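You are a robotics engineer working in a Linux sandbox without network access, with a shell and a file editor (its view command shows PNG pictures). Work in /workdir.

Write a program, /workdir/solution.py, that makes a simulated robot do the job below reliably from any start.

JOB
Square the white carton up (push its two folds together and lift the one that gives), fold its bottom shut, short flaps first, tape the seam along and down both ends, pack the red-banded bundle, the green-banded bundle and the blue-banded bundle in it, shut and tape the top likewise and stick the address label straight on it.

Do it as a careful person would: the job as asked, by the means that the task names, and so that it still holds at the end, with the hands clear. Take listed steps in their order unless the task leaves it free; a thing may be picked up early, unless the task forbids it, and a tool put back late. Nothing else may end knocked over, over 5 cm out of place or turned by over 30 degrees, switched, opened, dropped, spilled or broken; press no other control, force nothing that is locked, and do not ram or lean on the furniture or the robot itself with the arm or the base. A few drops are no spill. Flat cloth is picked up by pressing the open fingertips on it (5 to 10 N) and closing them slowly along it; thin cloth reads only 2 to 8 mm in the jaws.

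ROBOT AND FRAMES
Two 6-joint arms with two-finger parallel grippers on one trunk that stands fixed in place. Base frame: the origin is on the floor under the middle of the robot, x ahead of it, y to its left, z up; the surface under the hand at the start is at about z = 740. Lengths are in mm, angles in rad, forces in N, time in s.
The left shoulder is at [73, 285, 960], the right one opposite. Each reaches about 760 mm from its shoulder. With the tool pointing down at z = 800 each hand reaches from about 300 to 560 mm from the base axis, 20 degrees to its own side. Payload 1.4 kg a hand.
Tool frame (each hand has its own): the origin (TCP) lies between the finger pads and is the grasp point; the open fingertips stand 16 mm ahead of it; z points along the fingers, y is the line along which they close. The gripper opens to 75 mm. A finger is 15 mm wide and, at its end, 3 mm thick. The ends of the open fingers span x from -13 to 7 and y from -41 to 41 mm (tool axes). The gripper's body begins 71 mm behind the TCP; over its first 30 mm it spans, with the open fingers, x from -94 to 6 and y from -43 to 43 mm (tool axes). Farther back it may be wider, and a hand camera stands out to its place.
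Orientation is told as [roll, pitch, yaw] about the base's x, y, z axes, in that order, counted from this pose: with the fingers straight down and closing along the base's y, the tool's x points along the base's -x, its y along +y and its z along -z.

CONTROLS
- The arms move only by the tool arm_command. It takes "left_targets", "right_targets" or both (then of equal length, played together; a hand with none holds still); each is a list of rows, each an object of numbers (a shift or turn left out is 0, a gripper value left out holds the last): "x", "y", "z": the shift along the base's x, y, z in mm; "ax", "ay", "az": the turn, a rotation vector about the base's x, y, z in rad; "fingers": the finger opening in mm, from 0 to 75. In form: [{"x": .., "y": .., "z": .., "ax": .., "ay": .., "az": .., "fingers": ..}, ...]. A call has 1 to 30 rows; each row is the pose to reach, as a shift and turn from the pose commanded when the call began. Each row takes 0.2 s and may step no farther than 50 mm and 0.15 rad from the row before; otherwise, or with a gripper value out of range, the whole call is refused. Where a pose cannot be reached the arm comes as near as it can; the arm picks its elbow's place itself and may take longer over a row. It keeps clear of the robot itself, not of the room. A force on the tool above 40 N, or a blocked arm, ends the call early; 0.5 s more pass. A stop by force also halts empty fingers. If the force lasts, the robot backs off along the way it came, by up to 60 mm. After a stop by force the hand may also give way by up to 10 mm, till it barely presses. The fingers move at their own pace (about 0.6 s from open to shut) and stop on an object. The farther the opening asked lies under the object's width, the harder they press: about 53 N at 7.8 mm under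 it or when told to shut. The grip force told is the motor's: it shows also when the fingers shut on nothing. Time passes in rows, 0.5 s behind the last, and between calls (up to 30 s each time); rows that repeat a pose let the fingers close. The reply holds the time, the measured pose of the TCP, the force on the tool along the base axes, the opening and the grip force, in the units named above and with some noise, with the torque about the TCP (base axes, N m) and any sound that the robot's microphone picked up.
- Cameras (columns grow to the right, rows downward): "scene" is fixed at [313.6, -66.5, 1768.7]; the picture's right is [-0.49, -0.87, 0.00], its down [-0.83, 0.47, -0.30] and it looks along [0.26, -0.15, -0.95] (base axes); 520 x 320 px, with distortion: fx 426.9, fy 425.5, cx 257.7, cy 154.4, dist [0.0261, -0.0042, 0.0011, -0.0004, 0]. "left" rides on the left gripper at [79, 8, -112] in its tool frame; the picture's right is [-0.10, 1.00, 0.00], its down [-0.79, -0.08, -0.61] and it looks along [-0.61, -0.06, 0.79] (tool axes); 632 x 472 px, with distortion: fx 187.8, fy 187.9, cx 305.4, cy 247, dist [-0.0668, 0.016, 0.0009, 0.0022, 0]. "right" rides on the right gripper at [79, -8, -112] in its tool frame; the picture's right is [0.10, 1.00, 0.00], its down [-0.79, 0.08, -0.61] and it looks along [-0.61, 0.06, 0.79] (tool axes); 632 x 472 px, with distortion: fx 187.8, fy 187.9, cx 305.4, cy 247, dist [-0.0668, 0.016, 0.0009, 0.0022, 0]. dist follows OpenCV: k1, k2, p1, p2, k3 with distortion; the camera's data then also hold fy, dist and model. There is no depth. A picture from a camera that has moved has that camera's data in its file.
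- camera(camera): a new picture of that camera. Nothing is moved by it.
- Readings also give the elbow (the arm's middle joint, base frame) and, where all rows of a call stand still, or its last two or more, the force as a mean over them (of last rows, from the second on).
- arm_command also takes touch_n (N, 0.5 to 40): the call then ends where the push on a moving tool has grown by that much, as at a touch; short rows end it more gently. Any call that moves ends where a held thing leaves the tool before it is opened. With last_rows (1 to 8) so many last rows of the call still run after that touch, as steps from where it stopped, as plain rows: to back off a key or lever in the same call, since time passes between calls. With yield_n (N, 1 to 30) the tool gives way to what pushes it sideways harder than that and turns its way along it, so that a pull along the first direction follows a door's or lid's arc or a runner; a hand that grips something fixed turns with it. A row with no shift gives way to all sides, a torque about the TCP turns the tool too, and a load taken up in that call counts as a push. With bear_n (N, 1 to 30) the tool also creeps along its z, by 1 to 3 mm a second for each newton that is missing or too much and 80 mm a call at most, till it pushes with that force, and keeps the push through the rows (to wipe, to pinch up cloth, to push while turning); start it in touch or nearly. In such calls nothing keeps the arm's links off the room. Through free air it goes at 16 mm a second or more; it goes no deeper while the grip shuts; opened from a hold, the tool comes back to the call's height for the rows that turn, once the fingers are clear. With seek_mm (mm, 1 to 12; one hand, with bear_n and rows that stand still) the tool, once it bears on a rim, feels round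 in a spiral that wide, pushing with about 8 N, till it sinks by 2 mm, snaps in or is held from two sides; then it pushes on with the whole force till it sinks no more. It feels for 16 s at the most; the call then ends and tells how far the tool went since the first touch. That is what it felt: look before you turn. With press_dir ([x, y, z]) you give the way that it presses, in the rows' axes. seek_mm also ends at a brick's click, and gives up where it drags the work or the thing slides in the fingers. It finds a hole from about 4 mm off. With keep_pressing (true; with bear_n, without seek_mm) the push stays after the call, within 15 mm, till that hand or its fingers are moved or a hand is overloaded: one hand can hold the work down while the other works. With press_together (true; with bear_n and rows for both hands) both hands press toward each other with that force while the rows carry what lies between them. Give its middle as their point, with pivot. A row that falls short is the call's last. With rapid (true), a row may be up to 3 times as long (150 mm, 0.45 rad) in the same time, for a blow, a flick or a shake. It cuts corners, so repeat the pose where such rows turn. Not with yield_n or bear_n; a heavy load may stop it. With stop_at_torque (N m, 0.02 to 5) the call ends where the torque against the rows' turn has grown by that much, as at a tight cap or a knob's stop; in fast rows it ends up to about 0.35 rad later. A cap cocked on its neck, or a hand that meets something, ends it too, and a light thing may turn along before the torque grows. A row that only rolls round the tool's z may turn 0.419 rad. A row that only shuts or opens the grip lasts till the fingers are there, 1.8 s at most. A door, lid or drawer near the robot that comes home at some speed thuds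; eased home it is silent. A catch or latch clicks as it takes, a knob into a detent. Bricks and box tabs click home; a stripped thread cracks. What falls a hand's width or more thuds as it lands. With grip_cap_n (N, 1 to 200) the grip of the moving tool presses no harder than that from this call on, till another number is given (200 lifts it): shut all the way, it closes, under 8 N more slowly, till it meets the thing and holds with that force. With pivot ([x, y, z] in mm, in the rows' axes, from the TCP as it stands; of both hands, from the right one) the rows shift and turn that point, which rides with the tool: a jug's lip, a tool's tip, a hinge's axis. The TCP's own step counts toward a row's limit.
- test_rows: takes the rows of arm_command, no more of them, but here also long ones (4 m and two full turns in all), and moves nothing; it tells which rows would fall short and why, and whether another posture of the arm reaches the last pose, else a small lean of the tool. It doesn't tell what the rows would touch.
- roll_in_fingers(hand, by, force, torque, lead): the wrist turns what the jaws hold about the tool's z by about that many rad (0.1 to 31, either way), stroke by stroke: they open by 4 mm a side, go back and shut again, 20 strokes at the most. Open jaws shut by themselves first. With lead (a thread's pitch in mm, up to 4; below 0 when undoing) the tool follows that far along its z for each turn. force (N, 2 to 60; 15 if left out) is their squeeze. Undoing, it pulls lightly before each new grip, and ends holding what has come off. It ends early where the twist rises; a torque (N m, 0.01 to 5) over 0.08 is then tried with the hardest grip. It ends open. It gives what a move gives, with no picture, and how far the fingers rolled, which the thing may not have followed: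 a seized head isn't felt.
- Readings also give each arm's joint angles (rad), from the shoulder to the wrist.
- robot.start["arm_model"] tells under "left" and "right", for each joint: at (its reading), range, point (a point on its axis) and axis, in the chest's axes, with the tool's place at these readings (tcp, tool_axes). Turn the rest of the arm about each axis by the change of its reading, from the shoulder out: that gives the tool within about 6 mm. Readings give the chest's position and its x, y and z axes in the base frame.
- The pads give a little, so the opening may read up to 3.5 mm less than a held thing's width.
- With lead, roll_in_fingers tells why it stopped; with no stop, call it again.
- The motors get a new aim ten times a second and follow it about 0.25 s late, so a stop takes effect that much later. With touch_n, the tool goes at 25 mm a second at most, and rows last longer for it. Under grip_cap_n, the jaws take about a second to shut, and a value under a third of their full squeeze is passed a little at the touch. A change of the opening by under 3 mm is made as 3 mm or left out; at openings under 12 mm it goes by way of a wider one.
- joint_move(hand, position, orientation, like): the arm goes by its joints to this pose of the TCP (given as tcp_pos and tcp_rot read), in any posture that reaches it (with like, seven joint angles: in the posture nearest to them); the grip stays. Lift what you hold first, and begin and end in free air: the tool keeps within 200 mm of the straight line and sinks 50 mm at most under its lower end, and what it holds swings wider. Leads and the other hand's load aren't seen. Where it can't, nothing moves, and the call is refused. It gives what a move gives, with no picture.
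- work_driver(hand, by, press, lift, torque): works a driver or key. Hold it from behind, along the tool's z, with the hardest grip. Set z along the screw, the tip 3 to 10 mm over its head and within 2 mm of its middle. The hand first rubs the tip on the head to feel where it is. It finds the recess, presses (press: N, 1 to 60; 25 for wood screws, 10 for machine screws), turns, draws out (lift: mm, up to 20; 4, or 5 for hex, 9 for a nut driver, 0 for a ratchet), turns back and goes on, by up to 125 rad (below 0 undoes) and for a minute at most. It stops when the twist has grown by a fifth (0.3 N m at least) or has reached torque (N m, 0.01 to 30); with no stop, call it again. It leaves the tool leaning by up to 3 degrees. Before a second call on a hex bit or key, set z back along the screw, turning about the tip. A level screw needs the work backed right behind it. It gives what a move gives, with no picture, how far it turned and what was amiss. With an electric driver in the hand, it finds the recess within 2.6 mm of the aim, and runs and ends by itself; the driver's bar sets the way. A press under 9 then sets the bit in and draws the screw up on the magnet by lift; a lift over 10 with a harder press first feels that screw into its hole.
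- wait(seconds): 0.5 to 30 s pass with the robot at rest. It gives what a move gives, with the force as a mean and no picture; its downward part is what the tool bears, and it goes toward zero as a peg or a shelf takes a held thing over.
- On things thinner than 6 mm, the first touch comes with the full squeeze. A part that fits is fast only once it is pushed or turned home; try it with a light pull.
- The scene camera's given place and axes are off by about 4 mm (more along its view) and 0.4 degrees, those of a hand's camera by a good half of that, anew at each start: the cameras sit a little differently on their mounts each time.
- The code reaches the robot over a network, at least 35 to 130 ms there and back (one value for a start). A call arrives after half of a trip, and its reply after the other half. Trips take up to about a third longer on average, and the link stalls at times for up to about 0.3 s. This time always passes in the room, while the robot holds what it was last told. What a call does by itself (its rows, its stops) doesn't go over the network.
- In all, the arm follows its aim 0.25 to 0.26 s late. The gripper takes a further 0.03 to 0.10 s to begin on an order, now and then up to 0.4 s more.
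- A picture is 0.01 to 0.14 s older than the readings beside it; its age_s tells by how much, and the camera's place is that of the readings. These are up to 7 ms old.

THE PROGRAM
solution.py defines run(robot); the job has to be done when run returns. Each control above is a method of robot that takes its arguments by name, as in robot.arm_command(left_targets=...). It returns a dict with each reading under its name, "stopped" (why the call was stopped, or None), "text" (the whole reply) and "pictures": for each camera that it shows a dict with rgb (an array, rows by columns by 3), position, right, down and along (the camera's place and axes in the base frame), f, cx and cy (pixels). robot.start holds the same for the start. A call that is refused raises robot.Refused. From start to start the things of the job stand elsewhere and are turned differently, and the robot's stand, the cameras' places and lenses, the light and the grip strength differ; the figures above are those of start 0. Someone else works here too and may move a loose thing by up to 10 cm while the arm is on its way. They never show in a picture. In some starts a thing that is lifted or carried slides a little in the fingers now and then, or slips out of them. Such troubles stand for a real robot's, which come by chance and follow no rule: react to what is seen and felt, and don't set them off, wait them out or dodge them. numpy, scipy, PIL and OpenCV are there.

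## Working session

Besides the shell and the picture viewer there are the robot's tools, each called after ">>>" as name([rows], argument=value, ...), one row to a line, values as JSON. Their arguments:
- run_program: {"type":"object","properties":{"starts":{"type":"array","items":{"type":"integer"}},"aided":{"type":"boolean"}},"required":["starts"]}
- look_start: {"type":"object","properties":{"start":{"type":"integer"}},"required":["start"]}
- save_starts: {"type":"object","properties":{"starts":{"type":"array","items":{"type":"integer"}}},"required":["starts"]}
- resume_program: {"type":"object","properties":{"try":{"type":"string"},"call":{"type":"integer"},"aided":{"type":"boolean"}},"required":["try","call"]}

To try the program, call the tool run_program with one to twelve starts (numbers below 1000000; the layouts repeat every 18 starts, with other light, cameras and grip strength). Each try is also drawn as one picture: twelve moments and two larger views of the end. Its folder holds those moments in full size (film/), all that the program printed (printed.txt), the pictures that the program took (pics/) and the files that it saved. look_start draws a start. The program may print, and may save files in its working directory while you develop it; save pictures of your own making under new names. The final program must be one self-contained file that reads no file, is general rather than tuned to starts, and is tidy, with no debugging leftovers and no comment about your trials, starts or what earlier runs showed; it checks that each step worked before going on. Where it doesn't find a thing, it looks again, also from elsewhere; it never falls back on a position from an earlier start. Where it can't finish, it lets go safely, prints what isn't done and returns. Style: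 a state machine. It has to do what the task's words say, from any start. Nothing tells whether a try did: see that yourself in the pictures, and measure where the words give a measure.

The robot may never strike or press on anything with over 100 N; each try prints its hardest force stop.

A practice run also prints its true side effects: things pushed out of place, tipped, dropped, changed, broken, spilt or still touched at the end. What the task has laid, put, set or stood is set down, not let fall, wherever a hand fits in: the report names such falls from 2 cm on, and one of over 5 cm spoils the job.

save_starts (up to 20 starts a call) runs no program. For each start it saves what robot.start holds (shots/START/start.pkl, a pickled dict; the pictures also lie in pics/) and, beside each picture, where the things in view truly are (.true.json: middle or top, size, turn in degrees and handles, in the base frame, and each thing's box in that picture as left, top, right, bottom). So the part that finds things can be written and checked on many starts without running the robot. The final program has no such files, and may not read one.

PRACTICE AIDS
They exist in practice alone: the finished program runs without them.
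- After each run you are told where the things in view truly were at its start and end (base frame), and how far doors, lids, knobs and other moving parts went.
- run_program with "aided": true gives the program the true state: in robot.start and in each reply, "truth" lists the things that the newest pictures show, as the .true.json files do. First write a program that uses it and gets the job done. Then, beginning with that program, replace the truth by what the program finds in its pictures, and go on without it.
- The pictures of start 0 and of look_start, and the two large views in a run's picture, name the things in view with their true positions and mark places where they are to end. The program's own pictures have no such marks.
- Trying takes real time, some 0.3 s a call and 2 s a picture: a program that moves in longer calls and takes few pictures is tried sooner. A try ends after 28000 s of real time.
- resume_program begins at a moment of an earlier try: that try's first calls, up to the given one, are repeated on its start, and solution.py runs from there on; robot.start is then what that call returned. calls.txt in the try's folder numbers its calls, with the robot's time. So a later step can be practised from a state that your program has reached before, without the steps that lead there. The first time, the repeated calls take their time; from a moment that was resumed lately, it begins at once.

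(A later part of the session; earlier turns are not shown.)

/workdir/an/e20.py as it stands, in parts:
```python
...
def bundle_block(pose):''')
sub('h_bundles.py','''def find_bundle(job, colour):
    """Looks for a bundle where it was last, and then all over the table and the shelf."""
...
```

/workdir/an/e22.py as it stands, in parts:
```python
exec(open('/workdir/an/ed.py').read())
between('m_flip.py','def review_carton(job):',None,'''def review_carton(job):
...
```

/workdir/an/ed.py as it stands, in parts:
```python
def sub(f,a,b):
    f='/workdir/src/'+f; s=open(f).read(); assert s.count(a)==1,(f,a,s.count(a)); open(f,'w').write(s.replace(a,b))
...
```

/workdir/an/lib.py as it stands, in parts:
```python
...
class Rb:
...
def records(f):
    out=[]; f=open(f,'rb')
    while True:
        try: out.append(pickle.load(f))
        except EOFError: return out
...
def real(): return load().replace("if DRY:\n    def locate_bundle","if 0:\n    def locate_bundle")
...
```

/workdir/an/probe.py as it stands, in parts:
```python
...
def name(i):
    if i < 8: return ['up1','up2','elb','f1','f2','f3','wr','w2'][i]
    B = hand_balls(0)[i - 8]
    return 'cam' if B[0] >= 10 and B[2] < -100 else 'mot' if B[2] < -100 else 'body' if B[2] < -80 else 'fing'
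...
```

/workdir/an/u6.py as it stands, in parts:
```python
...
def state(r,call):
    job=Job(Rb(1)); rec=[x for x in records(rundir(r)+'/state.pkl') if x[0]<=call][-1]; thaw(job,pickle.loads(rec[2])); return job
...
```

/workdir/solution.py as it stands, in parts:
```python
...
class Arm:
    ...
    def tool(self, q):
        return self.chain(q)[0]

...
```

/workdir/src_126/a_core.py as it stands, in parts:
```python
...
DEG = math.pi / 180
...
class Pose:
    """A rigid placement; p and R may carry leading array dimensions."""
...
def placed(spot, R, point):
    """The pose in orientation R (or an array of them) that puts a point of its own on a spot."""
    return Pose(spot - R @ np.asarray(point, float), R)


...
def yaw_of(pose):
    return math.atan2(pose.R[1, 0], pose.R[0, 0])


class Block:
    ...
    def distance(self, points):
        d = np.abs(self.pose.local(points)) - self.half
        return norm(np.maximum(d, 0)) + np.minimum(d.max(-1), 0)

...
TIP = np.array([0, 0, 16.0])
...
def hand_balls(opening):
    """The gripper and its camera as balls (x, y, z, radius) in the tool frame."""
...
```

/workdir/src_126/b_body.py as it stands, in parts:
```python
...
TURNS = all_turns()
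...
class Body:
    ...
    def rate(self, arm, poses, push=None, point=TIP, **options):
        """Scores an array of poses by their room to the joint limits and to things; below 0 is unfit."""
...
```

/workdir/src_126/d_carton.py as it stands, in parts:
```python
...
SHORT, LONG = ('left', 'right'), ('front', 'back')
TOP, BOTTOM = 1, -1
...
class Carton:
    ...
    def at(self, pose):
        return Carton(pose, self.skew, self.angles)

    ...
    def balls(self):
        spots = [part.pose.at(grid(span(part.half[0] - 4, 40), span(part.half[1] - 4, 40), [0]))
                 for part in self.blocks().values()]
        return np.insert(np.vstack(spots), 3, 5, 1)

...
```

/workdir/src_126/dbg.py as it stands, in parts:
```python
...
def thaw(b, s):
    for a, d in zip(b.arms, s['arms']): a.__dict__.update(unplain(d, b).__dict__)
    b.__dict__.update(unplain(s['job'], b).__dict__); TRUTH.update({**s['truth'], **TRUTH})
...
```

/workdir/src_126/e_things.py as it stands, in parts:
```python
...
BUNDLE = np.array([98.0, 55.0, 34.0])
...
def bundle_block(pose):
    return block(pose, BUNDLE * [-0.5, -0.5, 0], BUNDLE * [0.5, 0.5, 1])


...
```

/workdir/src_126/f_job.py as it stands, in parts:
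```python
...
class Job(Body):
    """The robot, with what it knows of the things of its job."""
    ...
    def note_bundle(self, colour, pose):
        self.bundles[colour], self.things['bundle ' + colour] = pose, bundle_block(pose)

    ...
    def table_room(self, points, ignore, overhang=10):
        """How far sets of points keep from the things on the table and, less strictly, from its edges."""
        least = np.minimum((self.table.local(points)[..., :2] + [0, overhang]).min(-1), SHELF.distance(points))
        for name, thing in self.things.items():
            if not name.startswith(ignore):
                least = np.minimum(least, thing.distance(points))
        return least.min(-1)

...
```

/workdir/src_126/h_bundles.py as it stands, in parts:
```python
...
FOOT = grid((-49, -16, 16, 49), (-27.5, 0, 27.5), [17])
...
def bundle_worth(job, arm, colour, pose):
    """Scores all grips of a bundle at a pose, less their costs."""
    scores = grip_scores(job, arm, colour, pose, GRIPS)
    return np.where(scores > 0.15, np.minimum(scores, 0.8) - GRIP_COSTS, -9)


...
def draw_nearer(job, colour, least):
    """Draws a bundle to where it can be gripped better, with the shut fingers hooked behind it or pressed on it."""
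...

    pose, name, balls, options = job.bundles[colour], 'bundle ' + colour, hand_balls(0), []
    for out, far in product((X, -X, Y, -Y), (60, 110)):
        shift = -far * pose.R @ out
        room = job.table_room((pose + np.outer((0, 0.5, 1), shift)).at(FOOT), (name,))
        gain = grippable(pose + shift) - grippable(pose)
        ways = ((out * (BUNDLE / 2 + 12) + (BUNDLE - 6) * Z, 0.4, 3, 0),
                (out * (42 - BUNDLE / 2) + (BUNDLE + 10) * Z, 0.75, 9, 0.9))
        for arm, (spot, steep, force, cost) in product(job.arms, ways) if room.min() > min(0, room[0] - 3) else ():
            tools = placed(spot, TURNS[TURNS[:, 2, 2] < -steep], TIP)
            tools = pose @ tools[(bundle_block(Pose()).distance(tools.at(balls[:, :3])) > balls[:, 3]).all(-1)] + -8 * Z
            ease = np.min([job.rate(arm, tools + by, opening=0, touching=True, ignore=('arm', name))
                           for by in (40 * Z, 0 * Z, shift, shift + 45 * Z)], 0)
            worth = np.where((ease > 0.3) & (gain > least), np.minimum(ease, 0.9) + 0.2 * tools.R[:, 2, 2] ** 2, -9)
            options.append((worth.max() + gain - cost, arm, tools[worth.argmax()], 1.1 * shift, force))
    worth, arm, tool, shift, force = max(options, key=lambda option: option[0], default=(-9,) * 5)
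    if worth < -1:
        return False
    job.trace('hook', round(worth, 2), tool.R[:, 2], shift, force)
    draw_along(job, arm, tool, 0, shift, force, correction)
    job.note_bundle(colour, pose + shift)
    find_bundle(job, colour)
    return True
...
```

View /workdir/v/a.png

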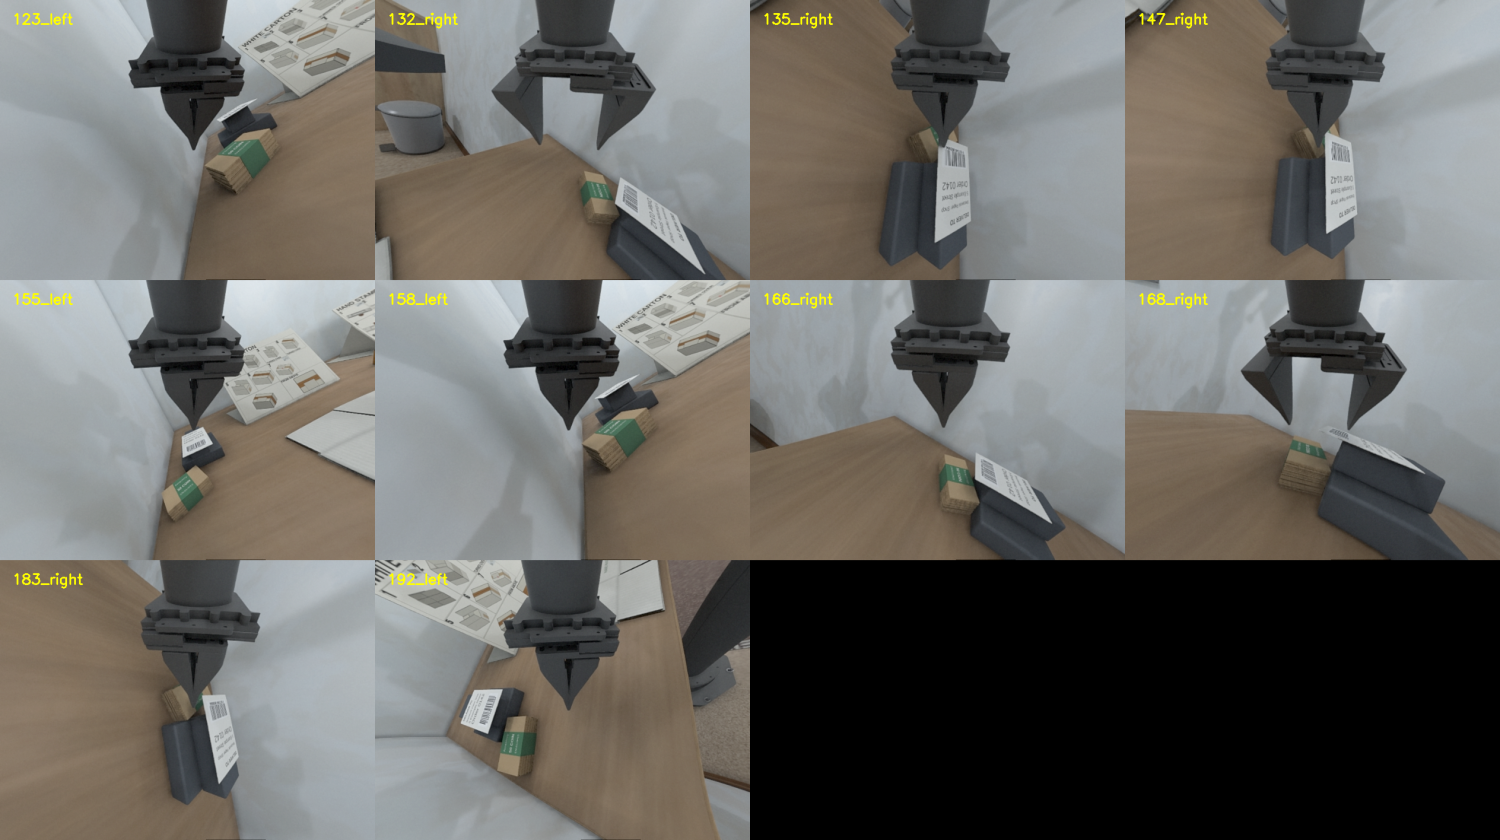

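```bash
cd /workdir && grep -n "def off_its_lid" -A48 src/d_carton.py; grep -n "def fit_carton" -A26 src/d_carton.py; grep -h "review \[" runs/12[012]_*/printed.txt | cut -c1-70 | awk 'NF<14' | head -40; for d in runs/*_start{117,135,153,171,189,9,27,45,63,81,99}; do [ -d $d ] && { echo $d; grep -h "hook\|shelve:" $d/printed.txt | cut -c1-90; }; done 2>/dev/null | tail -40
```

```text
140:def off_its_lid(shot, carton, blocks):
141-    """Whether half of a shut carton, as it has been found, shows the table: the tape was taken for its edge."""
142-    halves = [middle(shot.colour_at(whiteness, carton.lid.at(grid(span(90, 15), [y], [BOARD])), blocks)) for y in (-52, 52)]
143-    return min(carton.angles[side, TOP] for side in LONG) > 85 * DEG and np.min(halves) < 0.56 * np.max(halves)
144-
145-
146-def locate_carton(shot, carton, reach, loose, rise=0.01, blocks=()):
147-    """Seeks the carton near where it was; loose gives the range of angles of those top flaps that have moved.
148-
149-    Gives the carton and how much of it was found, 0 if too little.
150-    """
151-    found, loose = [], {side: ends for side, ends in loose.items() if carton.angles[side, TOP] < 85 * DEG}
152-    for skew in carton.skew + span(0 if max(carton.angles.values()) > 0.5 or reach < 35 else 12, 4) * DEG:
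153-        firm = Carton(Pose(), skew, carton.angles).outline([(side, TOP) for side in loose])
154-        points, eye = carton.pose.at(firm.points), shot.camera().p
155-        firm = firm[~np.any([part.hides(eye, points) for part in (*carton.blocks().values(), *blocks)], 0)]
156-        if len(firm.points) < 10:
157-            return carton, 0.0
158-        pose = search([shot], firm, carton.pose, reach, reach / 4, min(reach / 3, 10), 12 / reach ** 2)
159-        guess = Carton(pose, skew, carton.angles)
160-        found.append(fit_carton([shot], guess, loose, rise, blocks))
161-        for side, ends in loose.items():
162-            guess = guess.folded({(side, TOP): flap_angle(shot, guess, side, np.arange(*ends, 1.5) * DEG)})
163-            if abs(guess.angles[side, TOP] - carton.angles[side, TOP]) > 3 * DEG:
164-                found.append(fit_carton([shot], guess, loose, rise, blocks))
165-    carton, part = max(found, key=lambda one: one[1])
166-    return carton, 0.0 if off_its_lid(shot, carton, blocks) else part
129:def fit_carton(shots, carton, loose, rise=0.01, blocks=()):
130-    def model(x):
131-        angles = {(side, TOP): carton.angles[side, TOP] + change * DEG for side, change in zip(SIDES, x[5:])}
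132-        return Carton(slid(carton.pose, x[:3]) + x[3] * Z, carton.skew + x[4] * DEG, carton.angles | angles)
133-
134-    spread = [8, 8, 3, rise, 0.01 if carton.taped else 1.5]
135-    spread += [4 if side in loose else 0.7 if carton.angles[side, TOP] < 85 * DEG else 0.01 for side in SIDES]
136-    x, doubt, part = fit(shots, lambda x: model(x).outline(), spread, (*carton.blocks().values(), *blocks), (5, 3, 2, 2))
137-    return model(x), part * (doubt[:3].max() < 1.5 + rise / 3)
138-
139-
140-def off_its_lid(shot, carton, blocks):
141-    """Whether half of a shut carton, as it has been found, shows the table: the tape was taken for its edge."""
142-    halves = [middle(shot.colour_at(whiteness, carton.lid.at(grid(span(90, 15), [y], [BOARD])), blocks)) for y in (-52, 52)]
143-    return min(carton.angles[side, TOP] for side in LONG) > 85 * DEG and np.min(halves) < 0.56 * np.max(halves)
144-
145-
146-def locate_carton(shot, carton, reach, loose, rise=0.01, blocks=()):
147-    """Seeks the carton near where it was; loose gives the range of angles of those top flaps that have moved.
148-
149-    Gives the carton and how much of it was found, 0 if too little.
150-    """
151-    found, loose = [], {side: ends for side, ends in loose.items() if carton.angles[side, TOP] < 85 * DEG}
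152-    for skew in carton.skew + span(0 if max(carton.angles.values()) > 0.5 or reach < 35 else 12, 4) * DEG:
153-        firm = Carton(Pose(), skew, carton.angles).outline([(side, TOP) for side in loose])
154-        points, eye = carton.pose.at(firm.points), shot.camera().p
155-        firm = firm[~np.any([part.hides(eye, points) for part in (*carton.blocks().values(), *blocks)], 0)]
   [200] review [1.18 0.09 0.46 0.05 0.31 0.03] | [ 387. -118.  817.] 
   [506] review [1.23 0.16 0.2  0.18] | [ 384. -223.  793.] yaw -102  
   [180] review [ 1.91  0.02  0.3   0.04  0.28 -0.05] | [ 395. -189.  
   [263] review [ 0.95  0.05  0.24 -0.07  0.32 -0.08] | [ 364. -116.  
   [300] review [0.67 0.42 0.37 0.19 0.27 0.27] | [ 441. -232.  881.] 
   [167] review [ 0.83 -0.31  0.27 -0.55  0.21 -0.53  0.31  0.73  0.37
   [99] hook 1.01 [ 0.81 -0.14 -0.56] [-21.96 -62.24   0.  ] | [ 324. -227.  747.] yaw -13
   [109] hook 1.72 [ 0.74  0.2  -0.65] [-17.15 -63.73   0.  ] | [ 324. -227.  747.] yaw -1
  FAIL 126 Failed the green-banded bundle was not gripped at: shelve:1689 < bring_on:1675 
shelve: the green-banded bundle was not gripped
runs/117_start117
   [99] hook 1.79 [ 0.63 -0.02 -0.77] [-114.19   40.01    0.  ] 9 | [ 324. -227.  747.] ya
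   [108] hook 1.69 [ 0.52 -0.22 -0.82] [-119.85   16.64    0.  ] 9 | [ 324. -227.  747.] y
  FAIL 116 Stopped a move was cut short: stopped in row 17 (left hand): the force on the t
shelve: a move was cut short: stopped in row 17 (left hand): the force on the tool passed 
  FAIL 121 Failed the green-banded bundle is not where it was at: shelve:1690 < bring_on:1
shelve: the green-banded bundle is not where it was
runs/118_start135
   [99] hook 1.29 [ 0.81 -0.13 -0.56] [-21.73 -62.32   0.  ] 3 | [ 324. -227.  747.] yaw -
   [110] hook 2.12 [ 0.69 -0.21 -0.7 ] [-16.53 -63.9    0.  ] 3 | [ 324. -227.  747.] yaw 
runs/121_start171
   [98] hook 1.93 [ 0.81 -0.15 -0.56] [ -41.91 -113.51    0.  ] 3 | [ 324. -227.  747.] ya
   [109] hook 1.16 [ 0.61  0.17 -0.77] [-120.91    4.57    0.  ] 9 | [ 324. -227.  747.] y
  FAIL 116 Stopped a move was cut short: stopped in row 25 (right hand): the arm was block
shelve: a move was cut short: stopped in row 25 (right hand): the arm was blocked; the com
   [119] hook 1.12 [ 0.61  0.17 -0.77] [-120.92    4.47    0.  ] 9 | no box | l-0,-0,0 r2,
  FAIL 121 Failed the green-banded bundle is not where it was at: shelve:1712 < bring_on:1
shelve: the green-banded bundle is not where it was
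runs/003_start9
runs/079_start9
runs/080_start9
runs/081_start9
shelve: the green-banded bundle is not where it was
shelve: the green-banded bundle is not where it was
runs/083_start9
shelve: the green-banded bundle was not gripped
shelve: the green-banded bundle is not where it was
runs/112_start9
  FAIL 108 Failed the green-banded bundle was not gripped at: shelve:1554 < <genexpr>:1554
shelve: the green-banded bundle was not gripped
  FAIL 111 Failed no bundle can be reached at: shelve:1556
shelve: no bundle can be reached
  FAIL 113 Failed no bundle can be reached at: shelve:1556
shelve: no bundle can be reached
  FAIL 115 Failed no bundle can be reached at: shelve:1556
shelve: no bundle can be reached
```

```bash
cd /workdir && python3 - <<'E'
exec(open('/workdir/an/ed.py').read())
sub('d_carton.py',"""    return min(carton.angles[side, TOP] for side in LONG) > 85 * DEG and np.min(halves) < 0.56 * np.max(halves)""",
"""    shut = carton.pose.R[2, 2] > 0.5 and min(carton.angles[side, TOP] for side in LONG) > 85 * DEG
    return shut and np.min(halves) < 0.56 * np.max(halves)""")
sub('d_carton.py',"Whether half of a shut carton, as it has been found, shows","Whether half of a shut top, as it has been found, shows")
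E
cat > an/w7.py <<'E'
exec(open('/workdir/an/lib.py').read()); exec(real())
job=Job(Rb(1)); S=[r for r in records('/workdir/runs/121_start171/state.pkl') if r[0]==109][0]; thaw(job,pickle.loads(S[2]))
log=records('/workdir/runs/121_start171/log.pkl')
for n in (98,109,119,124):
    print(n,[(t['centre'],t['yaw']) for k in range(n-3,n+3) for t in log[k].get('truth') or [] if 'green' in t['name']][-1:])
colour='green'; name='bundle green'; balls=hand_balls(0)
def grippable(pose): return max(-0.7, *(bundle_worth(job, arm, colour, pose).max() for arm in job.arms))
for pose in eval(sys.argv[1]):
    job.note_bundle(colour,pose); g0=grippable(pose); print('POSE',pose.p,round(yaw_of(pose)/DEG),round(g0,2))
    for out, far in product((X, -X, Y, -Y), (60, 110)):
        shift = -far * pose.R @ out
        if shift[0]>10: continue
        room = job.table_room((pose + np.outer((0, 0.5, 1), shift)).at(FOOT), (name,))
        gain = grippable(pose + shift) - g0; res=[]
        for arm, (spot, steep) in product(job.arms, ((out * (BUNDLE / 2 + 12) + (BUNDLE - 6) * Z, 0.25),(out * (42 - BUNDLE / 2) + (BUNDLE + 10) * Z, 0.75))):
            tools = placed(spot, TURNS[TURNS[:, 2, 2] < -steep], TIP)
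            tools = pose @ tools[(bundle_block(Pose()).distance(tools.at(balls[:, :3])) > balls[:, 3]).all(-1)] + -8 * Z
            ease = np.min([job.rate(arm, tools + by, opening=0, touching=True, ignore=('arm', name)) for by in (40 * Z, 0 * Z, shift, shift + 45 * Z)], 0)
            res.append(f"{arm.name[0]}{'HP'[steep>.5]} {ease.max():.2f}/{tools.R[ease.argmax(),2,2]:.2f}")
        print(np.round(shift[:2]),np.round(room),round(gain,2),*res,flush=True)
E
(timeout 100 python3 an/w7.py "[job.bundles['green'],flat_pose(685,-20,-108*DEG)]" > /tmp/a.txt &  timeout 100 python3 an/w7.py "[flat_pose(691,24,-104*DEG),flat_pose(716,8,-125*DEG)]" | tail -n +5 > /tmp/b.txt; wait); cat /tmp/a.txt /tmp/b.txt
```

```text
98 [([691.0, 24.0, 757.0], -104.0)]
109 [([683.0, -17.0, 757.0], -92.0)]
119 [([575.0, -14.0, 757.0], -93.0)]
124 [([575.0, -14.0, 757.0], -93.0)]
POSE [675.27 -19.79 736.66] 88 -0.7
[ -2. -60.] [  3. -14. -14.] 0.48 lH 1.00/-0.49 lP -4.46/-0.82 rH 1.00/-0.65 rP 0.99/-0.77
[  -4. -110.] [  3. -14. -14.] 0.83 lH 0.92/-0.49 lP -8.34/-0.82 rH 0.84/-0.65 rP 1.00/-0.77
[ 2. 60.] [ 3. 24. 14.] 0.0 lH 0.57/-0.61 lP -1.42/-0.82 rH 1.00/-0.51 rP 0.09/-0.77
[  4. 110.] [  3.  18. -22.] 0.0 lH 0.57/-0.61 lP -1.87/-0.82 rH 1.00/-0.51 rP -3.87/-0.77
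[-60.   2.] [ 3. 25. 47.] 1.12 lH -6.26/-0.67 lP -2.83/-0.82 rH -3.84/-0.73 rP 0.50/-0.77
[-110.    4.] [ 3. 44. 87.] 1.43 lH -6.26/-0.67 lP -3.09/-0.82 rH -3.84/-0.73 rP 0.50/-0.77
POSE [685. -20. 740.] -108 -0.7
[-19. -57.] [  3. -11.  -9.] 0.97 lH 1.00/-0.52 lP -2.69/-0.78 rH -0.84/-0.40 rP 0.70/-0.76
[ -34. -105.] [ 3. -7. -7.] 1.24 lH 0.92/-0.40 lP -3.31/-0.78 rH -0.84/-0.40 rP 0.70/-0.76
[-57.  19.] [ 3. 30. 56.] 1.22 lH -10.07/-0.71 lP -2.96/-0.78 rH -0.65/-0.64 rP 0.07/-0.76
[-105.   34.] [ 3. 52. 92.] 1.43 lH -10.07/-0.71 lP -2.96/-0.78 rH -0.65/-0.64 rP 0.07/-0.76
POSE [691.  24. 740.] -104 -0.7
[-15. -58.] [14. 12. -3.] 0.3 lH 0.16/-0.52 lP -1.23/-0.78 rH -2.64/-0.40 rP 0.22/-0.76
[ -27. -107.] [ 14.  -1. -12.] 0.94 lH 0.16/-0.52 lP -2.12/-0.78 rH -2.64/-0.40 rP -0.22/-0.76
[-58.  15.] [14. 30. 46.] 1.17 lH -7.76/-0.71 lP -1.41/-0.78 rH -5.18/-0.64 rP -2.36/-0.76
[-107.   27.] [14. 43. 72.] 1.29 lH -7.76/-0.71 lP -1.41/-0.78 rH -5.18/-0.64 rP -2.36/-0.76
POSE [716.   8. 740.] -125 -0.7
[-34. -49.] [9. 7. 2.] 0.55 lH -0.81/-0.61 lP -3.35/-0.81 rH -13.28/-0.40 rP -1.04/-0.76
[-63. -90.] [ 9.  2. -0.] 1.27 lH -0.81/-0.61 lP -3.85/-0.81 rH -13.28/-0.40 rP -1.31/-0.76
[-49.  34.] [ 9. 15. 21.] 1.07 lH -14.74/-0.78 lP -5.50/-0.81 rH -2.70/-0.50 rP -2.46/-0.76
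[-90.  63.] [ 9. 20. 31.] 1.24 lH -14.74/-0.78 lP -5.50/-0.81 rH -2.70/-0.50 rP -2.46/-0.76
```

```bash
cd /workdir && python3 - <<'E'
exec(open('/workdir/an/ed.py').read())
sub('h_bundles.py',"""        room = job.table_room((pose + np.outer((0, 0.5, 1), shift)).at(FOOT), (name,))
        gain = grippable(pose + shift) - grippable(pose)
""","""        points = (pose + np.outer((0, 0.5, 1), shift)).at(FOOT)
        room = job.table_room(points, (name, 'feeder foot'))
        brush = max(-job.things['feeder foot'].distance(points).min(), 0)       # it may glide along the feeder
        gain, free = grippable(pose + shift) - grippable(pose), room.min() > min(0, room[0] - 3) and brush < 18
""")
sub('h_bundles.py',"product(job.arms, ways) if room.min() > min(0, room[0] - 3) else ():","product(job.arms, ways) if free else ():")
sub('h_bundles.py',"""            worth = np.where((ease > 0.3) & (gain > least), np.minimum(ease, 0.9) + 0.2 * tools.R[:, 2, 2] ** 2, -9)
            options.append((worth.max() + gain - cost, arm,""","""            usable = (ease > (0.3 if least > 0 else 0.05)) & (gain > least)
            worth = np.where(usable, np.minimum(ease, 0.9) + 0.2 * tools.R[:, 2, 2] ** 2, -9)
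            options.append((worth.max() + gain - cost - brush / 60, arm,""")
E
cat > an/w8.py <<'E'
exec(open('/workdir/an/lib.py').read()); exec(real())
job=Job(Rb(1)); S=[r for r in records('/workdir/runs/121_start171/state.pkl') if r[0]==109][0]; thaw(job,pickle.loads(S[2]))
Job.trace=lambda s,*a: None
def draw_along(job, arm, tool, o, shift, force, c): print('  ->',arm.name,np.round(tool.R[:,2],2),np.round(shift),force)
def find_bundle(*a): pass
for pose,least in eval(sys.argv[1]):
    job.note_bundle('green',pose); print(pose.p,least,flush=True); print(draw_nearer(job,'green',least),flush=True)
E
(timeout 60 python3 an/w8.py "[(job.bundles['green'],.25),(flat_pose(685,-20,-108*DEG),.25)]" > /tmp/a.txt 2>&1 &  timeout 60 python3 an/w8.py "[(flat_pose(691,24,-104*DEG),-.2),(flat_pose(683,24,-104*DEG),.25)]" > /tmp/b.txt 2>&1; wait); cat /tmp/a.txt /tmp/b.txt
./mk.sh final && python3 an/lint.py; diff final_126.py solution.py; awk 'length>125' solution.py | wc -l
```

```text
[675.27 -19.79 736.66] 0.25
  -> left [ 0.85 -0.19 -0.49] [  -5. -121.    0.] 3
True
[685. -20. 740.] 0.25
  -> left [ 0.8   0.03 -0.61] [ -37. -115.    0.] 3
True
[691.  24. 740.] -0.2
  -> left [ 0.83 -0.21 -0.52] [ -29. -117.    0.] 3
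True
[683.  24. 740.] 0.25
  -> left [ 0.83 -0.21 -0.52] [ -29. -117.    0.] 3
True
1125c1125
<     """Whether half of a shut carton, as it has been found, shows the table: the tape was taken for its edge."""
---
>     """Whether half of a shut top, as it has been found, shows the table: the tape was taken for its edge."""
1127c1127,1128
<     return min(carton.angles[side, TOP] for side in LONG) > 85 * DEG and np.min(halves) < 0.56 * np.max(halves)
---
>     shut = carton.pose.R[2, 2] > 0.5 and min(carton.angles[side, TOP] for side in LONG) > 85 * DEG
>     return shut and np.min(halves) < 0.56 * np.max(halves)
1715,1716c1716,1719
<         room = job.table_room((pose + np.outer((0, 0.5, 1), shift)).at(FOOT), (name,))
<         gain = grippable(pose + shift) - grippable(pose)
---
>         points = (pose + np.outer((0, 0.5, 1), shift)).at(FOOT)
>         room = job.table_room(points, (name, 'feeder foot'))
>         brush = max(-job.things['feeder foot'].distance(points).min(), 0)       # it may glide along the feeder
>         gain, free = grippable(pose + shift) - grippable(pose), room.min() > min(0, room[0] - 3) and brush < 18
1719c1722
<         for arm, (spot, steep, force, cost) in product(job.arms, ways) if room.min() > min(0, room[0] - 3) else ():
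---
>         for arm, (spot, steep, force, cost) in product(job.arms, ways) if free else ():
1724,1725c1727,1729
<             worth = np.where((ease > 0.3) & (gain > least), np.minimum(ease, 0.9) + 0.2 * tools.R[:, 2, 2] ** 2, -9)
<             options.append((worth.max() + gain - cost, arm, tools[worth.argmax()], 1.1 * shift, force))
---
>             usable = (ease > (0.3 if least > 0 else 0.05)) & (gain > least)
>             worth = np.where(usable, np.minimum(ease, 0.9) + 0.2 * tools.R[:, 2, 2] ** 2, -9)
>             options.append((worth.max() + gain - cost - brush / 60, arm, tools[worth.argmax()], 1.1 * shift, force))
0
```

```bash
cd /workdir && cp solution.py final_127.py && rm -rf src_127 && cp -r src src_127 && md5sum solution.py && grep -c "pickle\|TRUTH\|open(" solution.py; tail -3 solution.py
```

```text
65be2b4183a75869c84601c467a59730  solution.py
0

def run(robot):
    work(Job(robot), survey)
```

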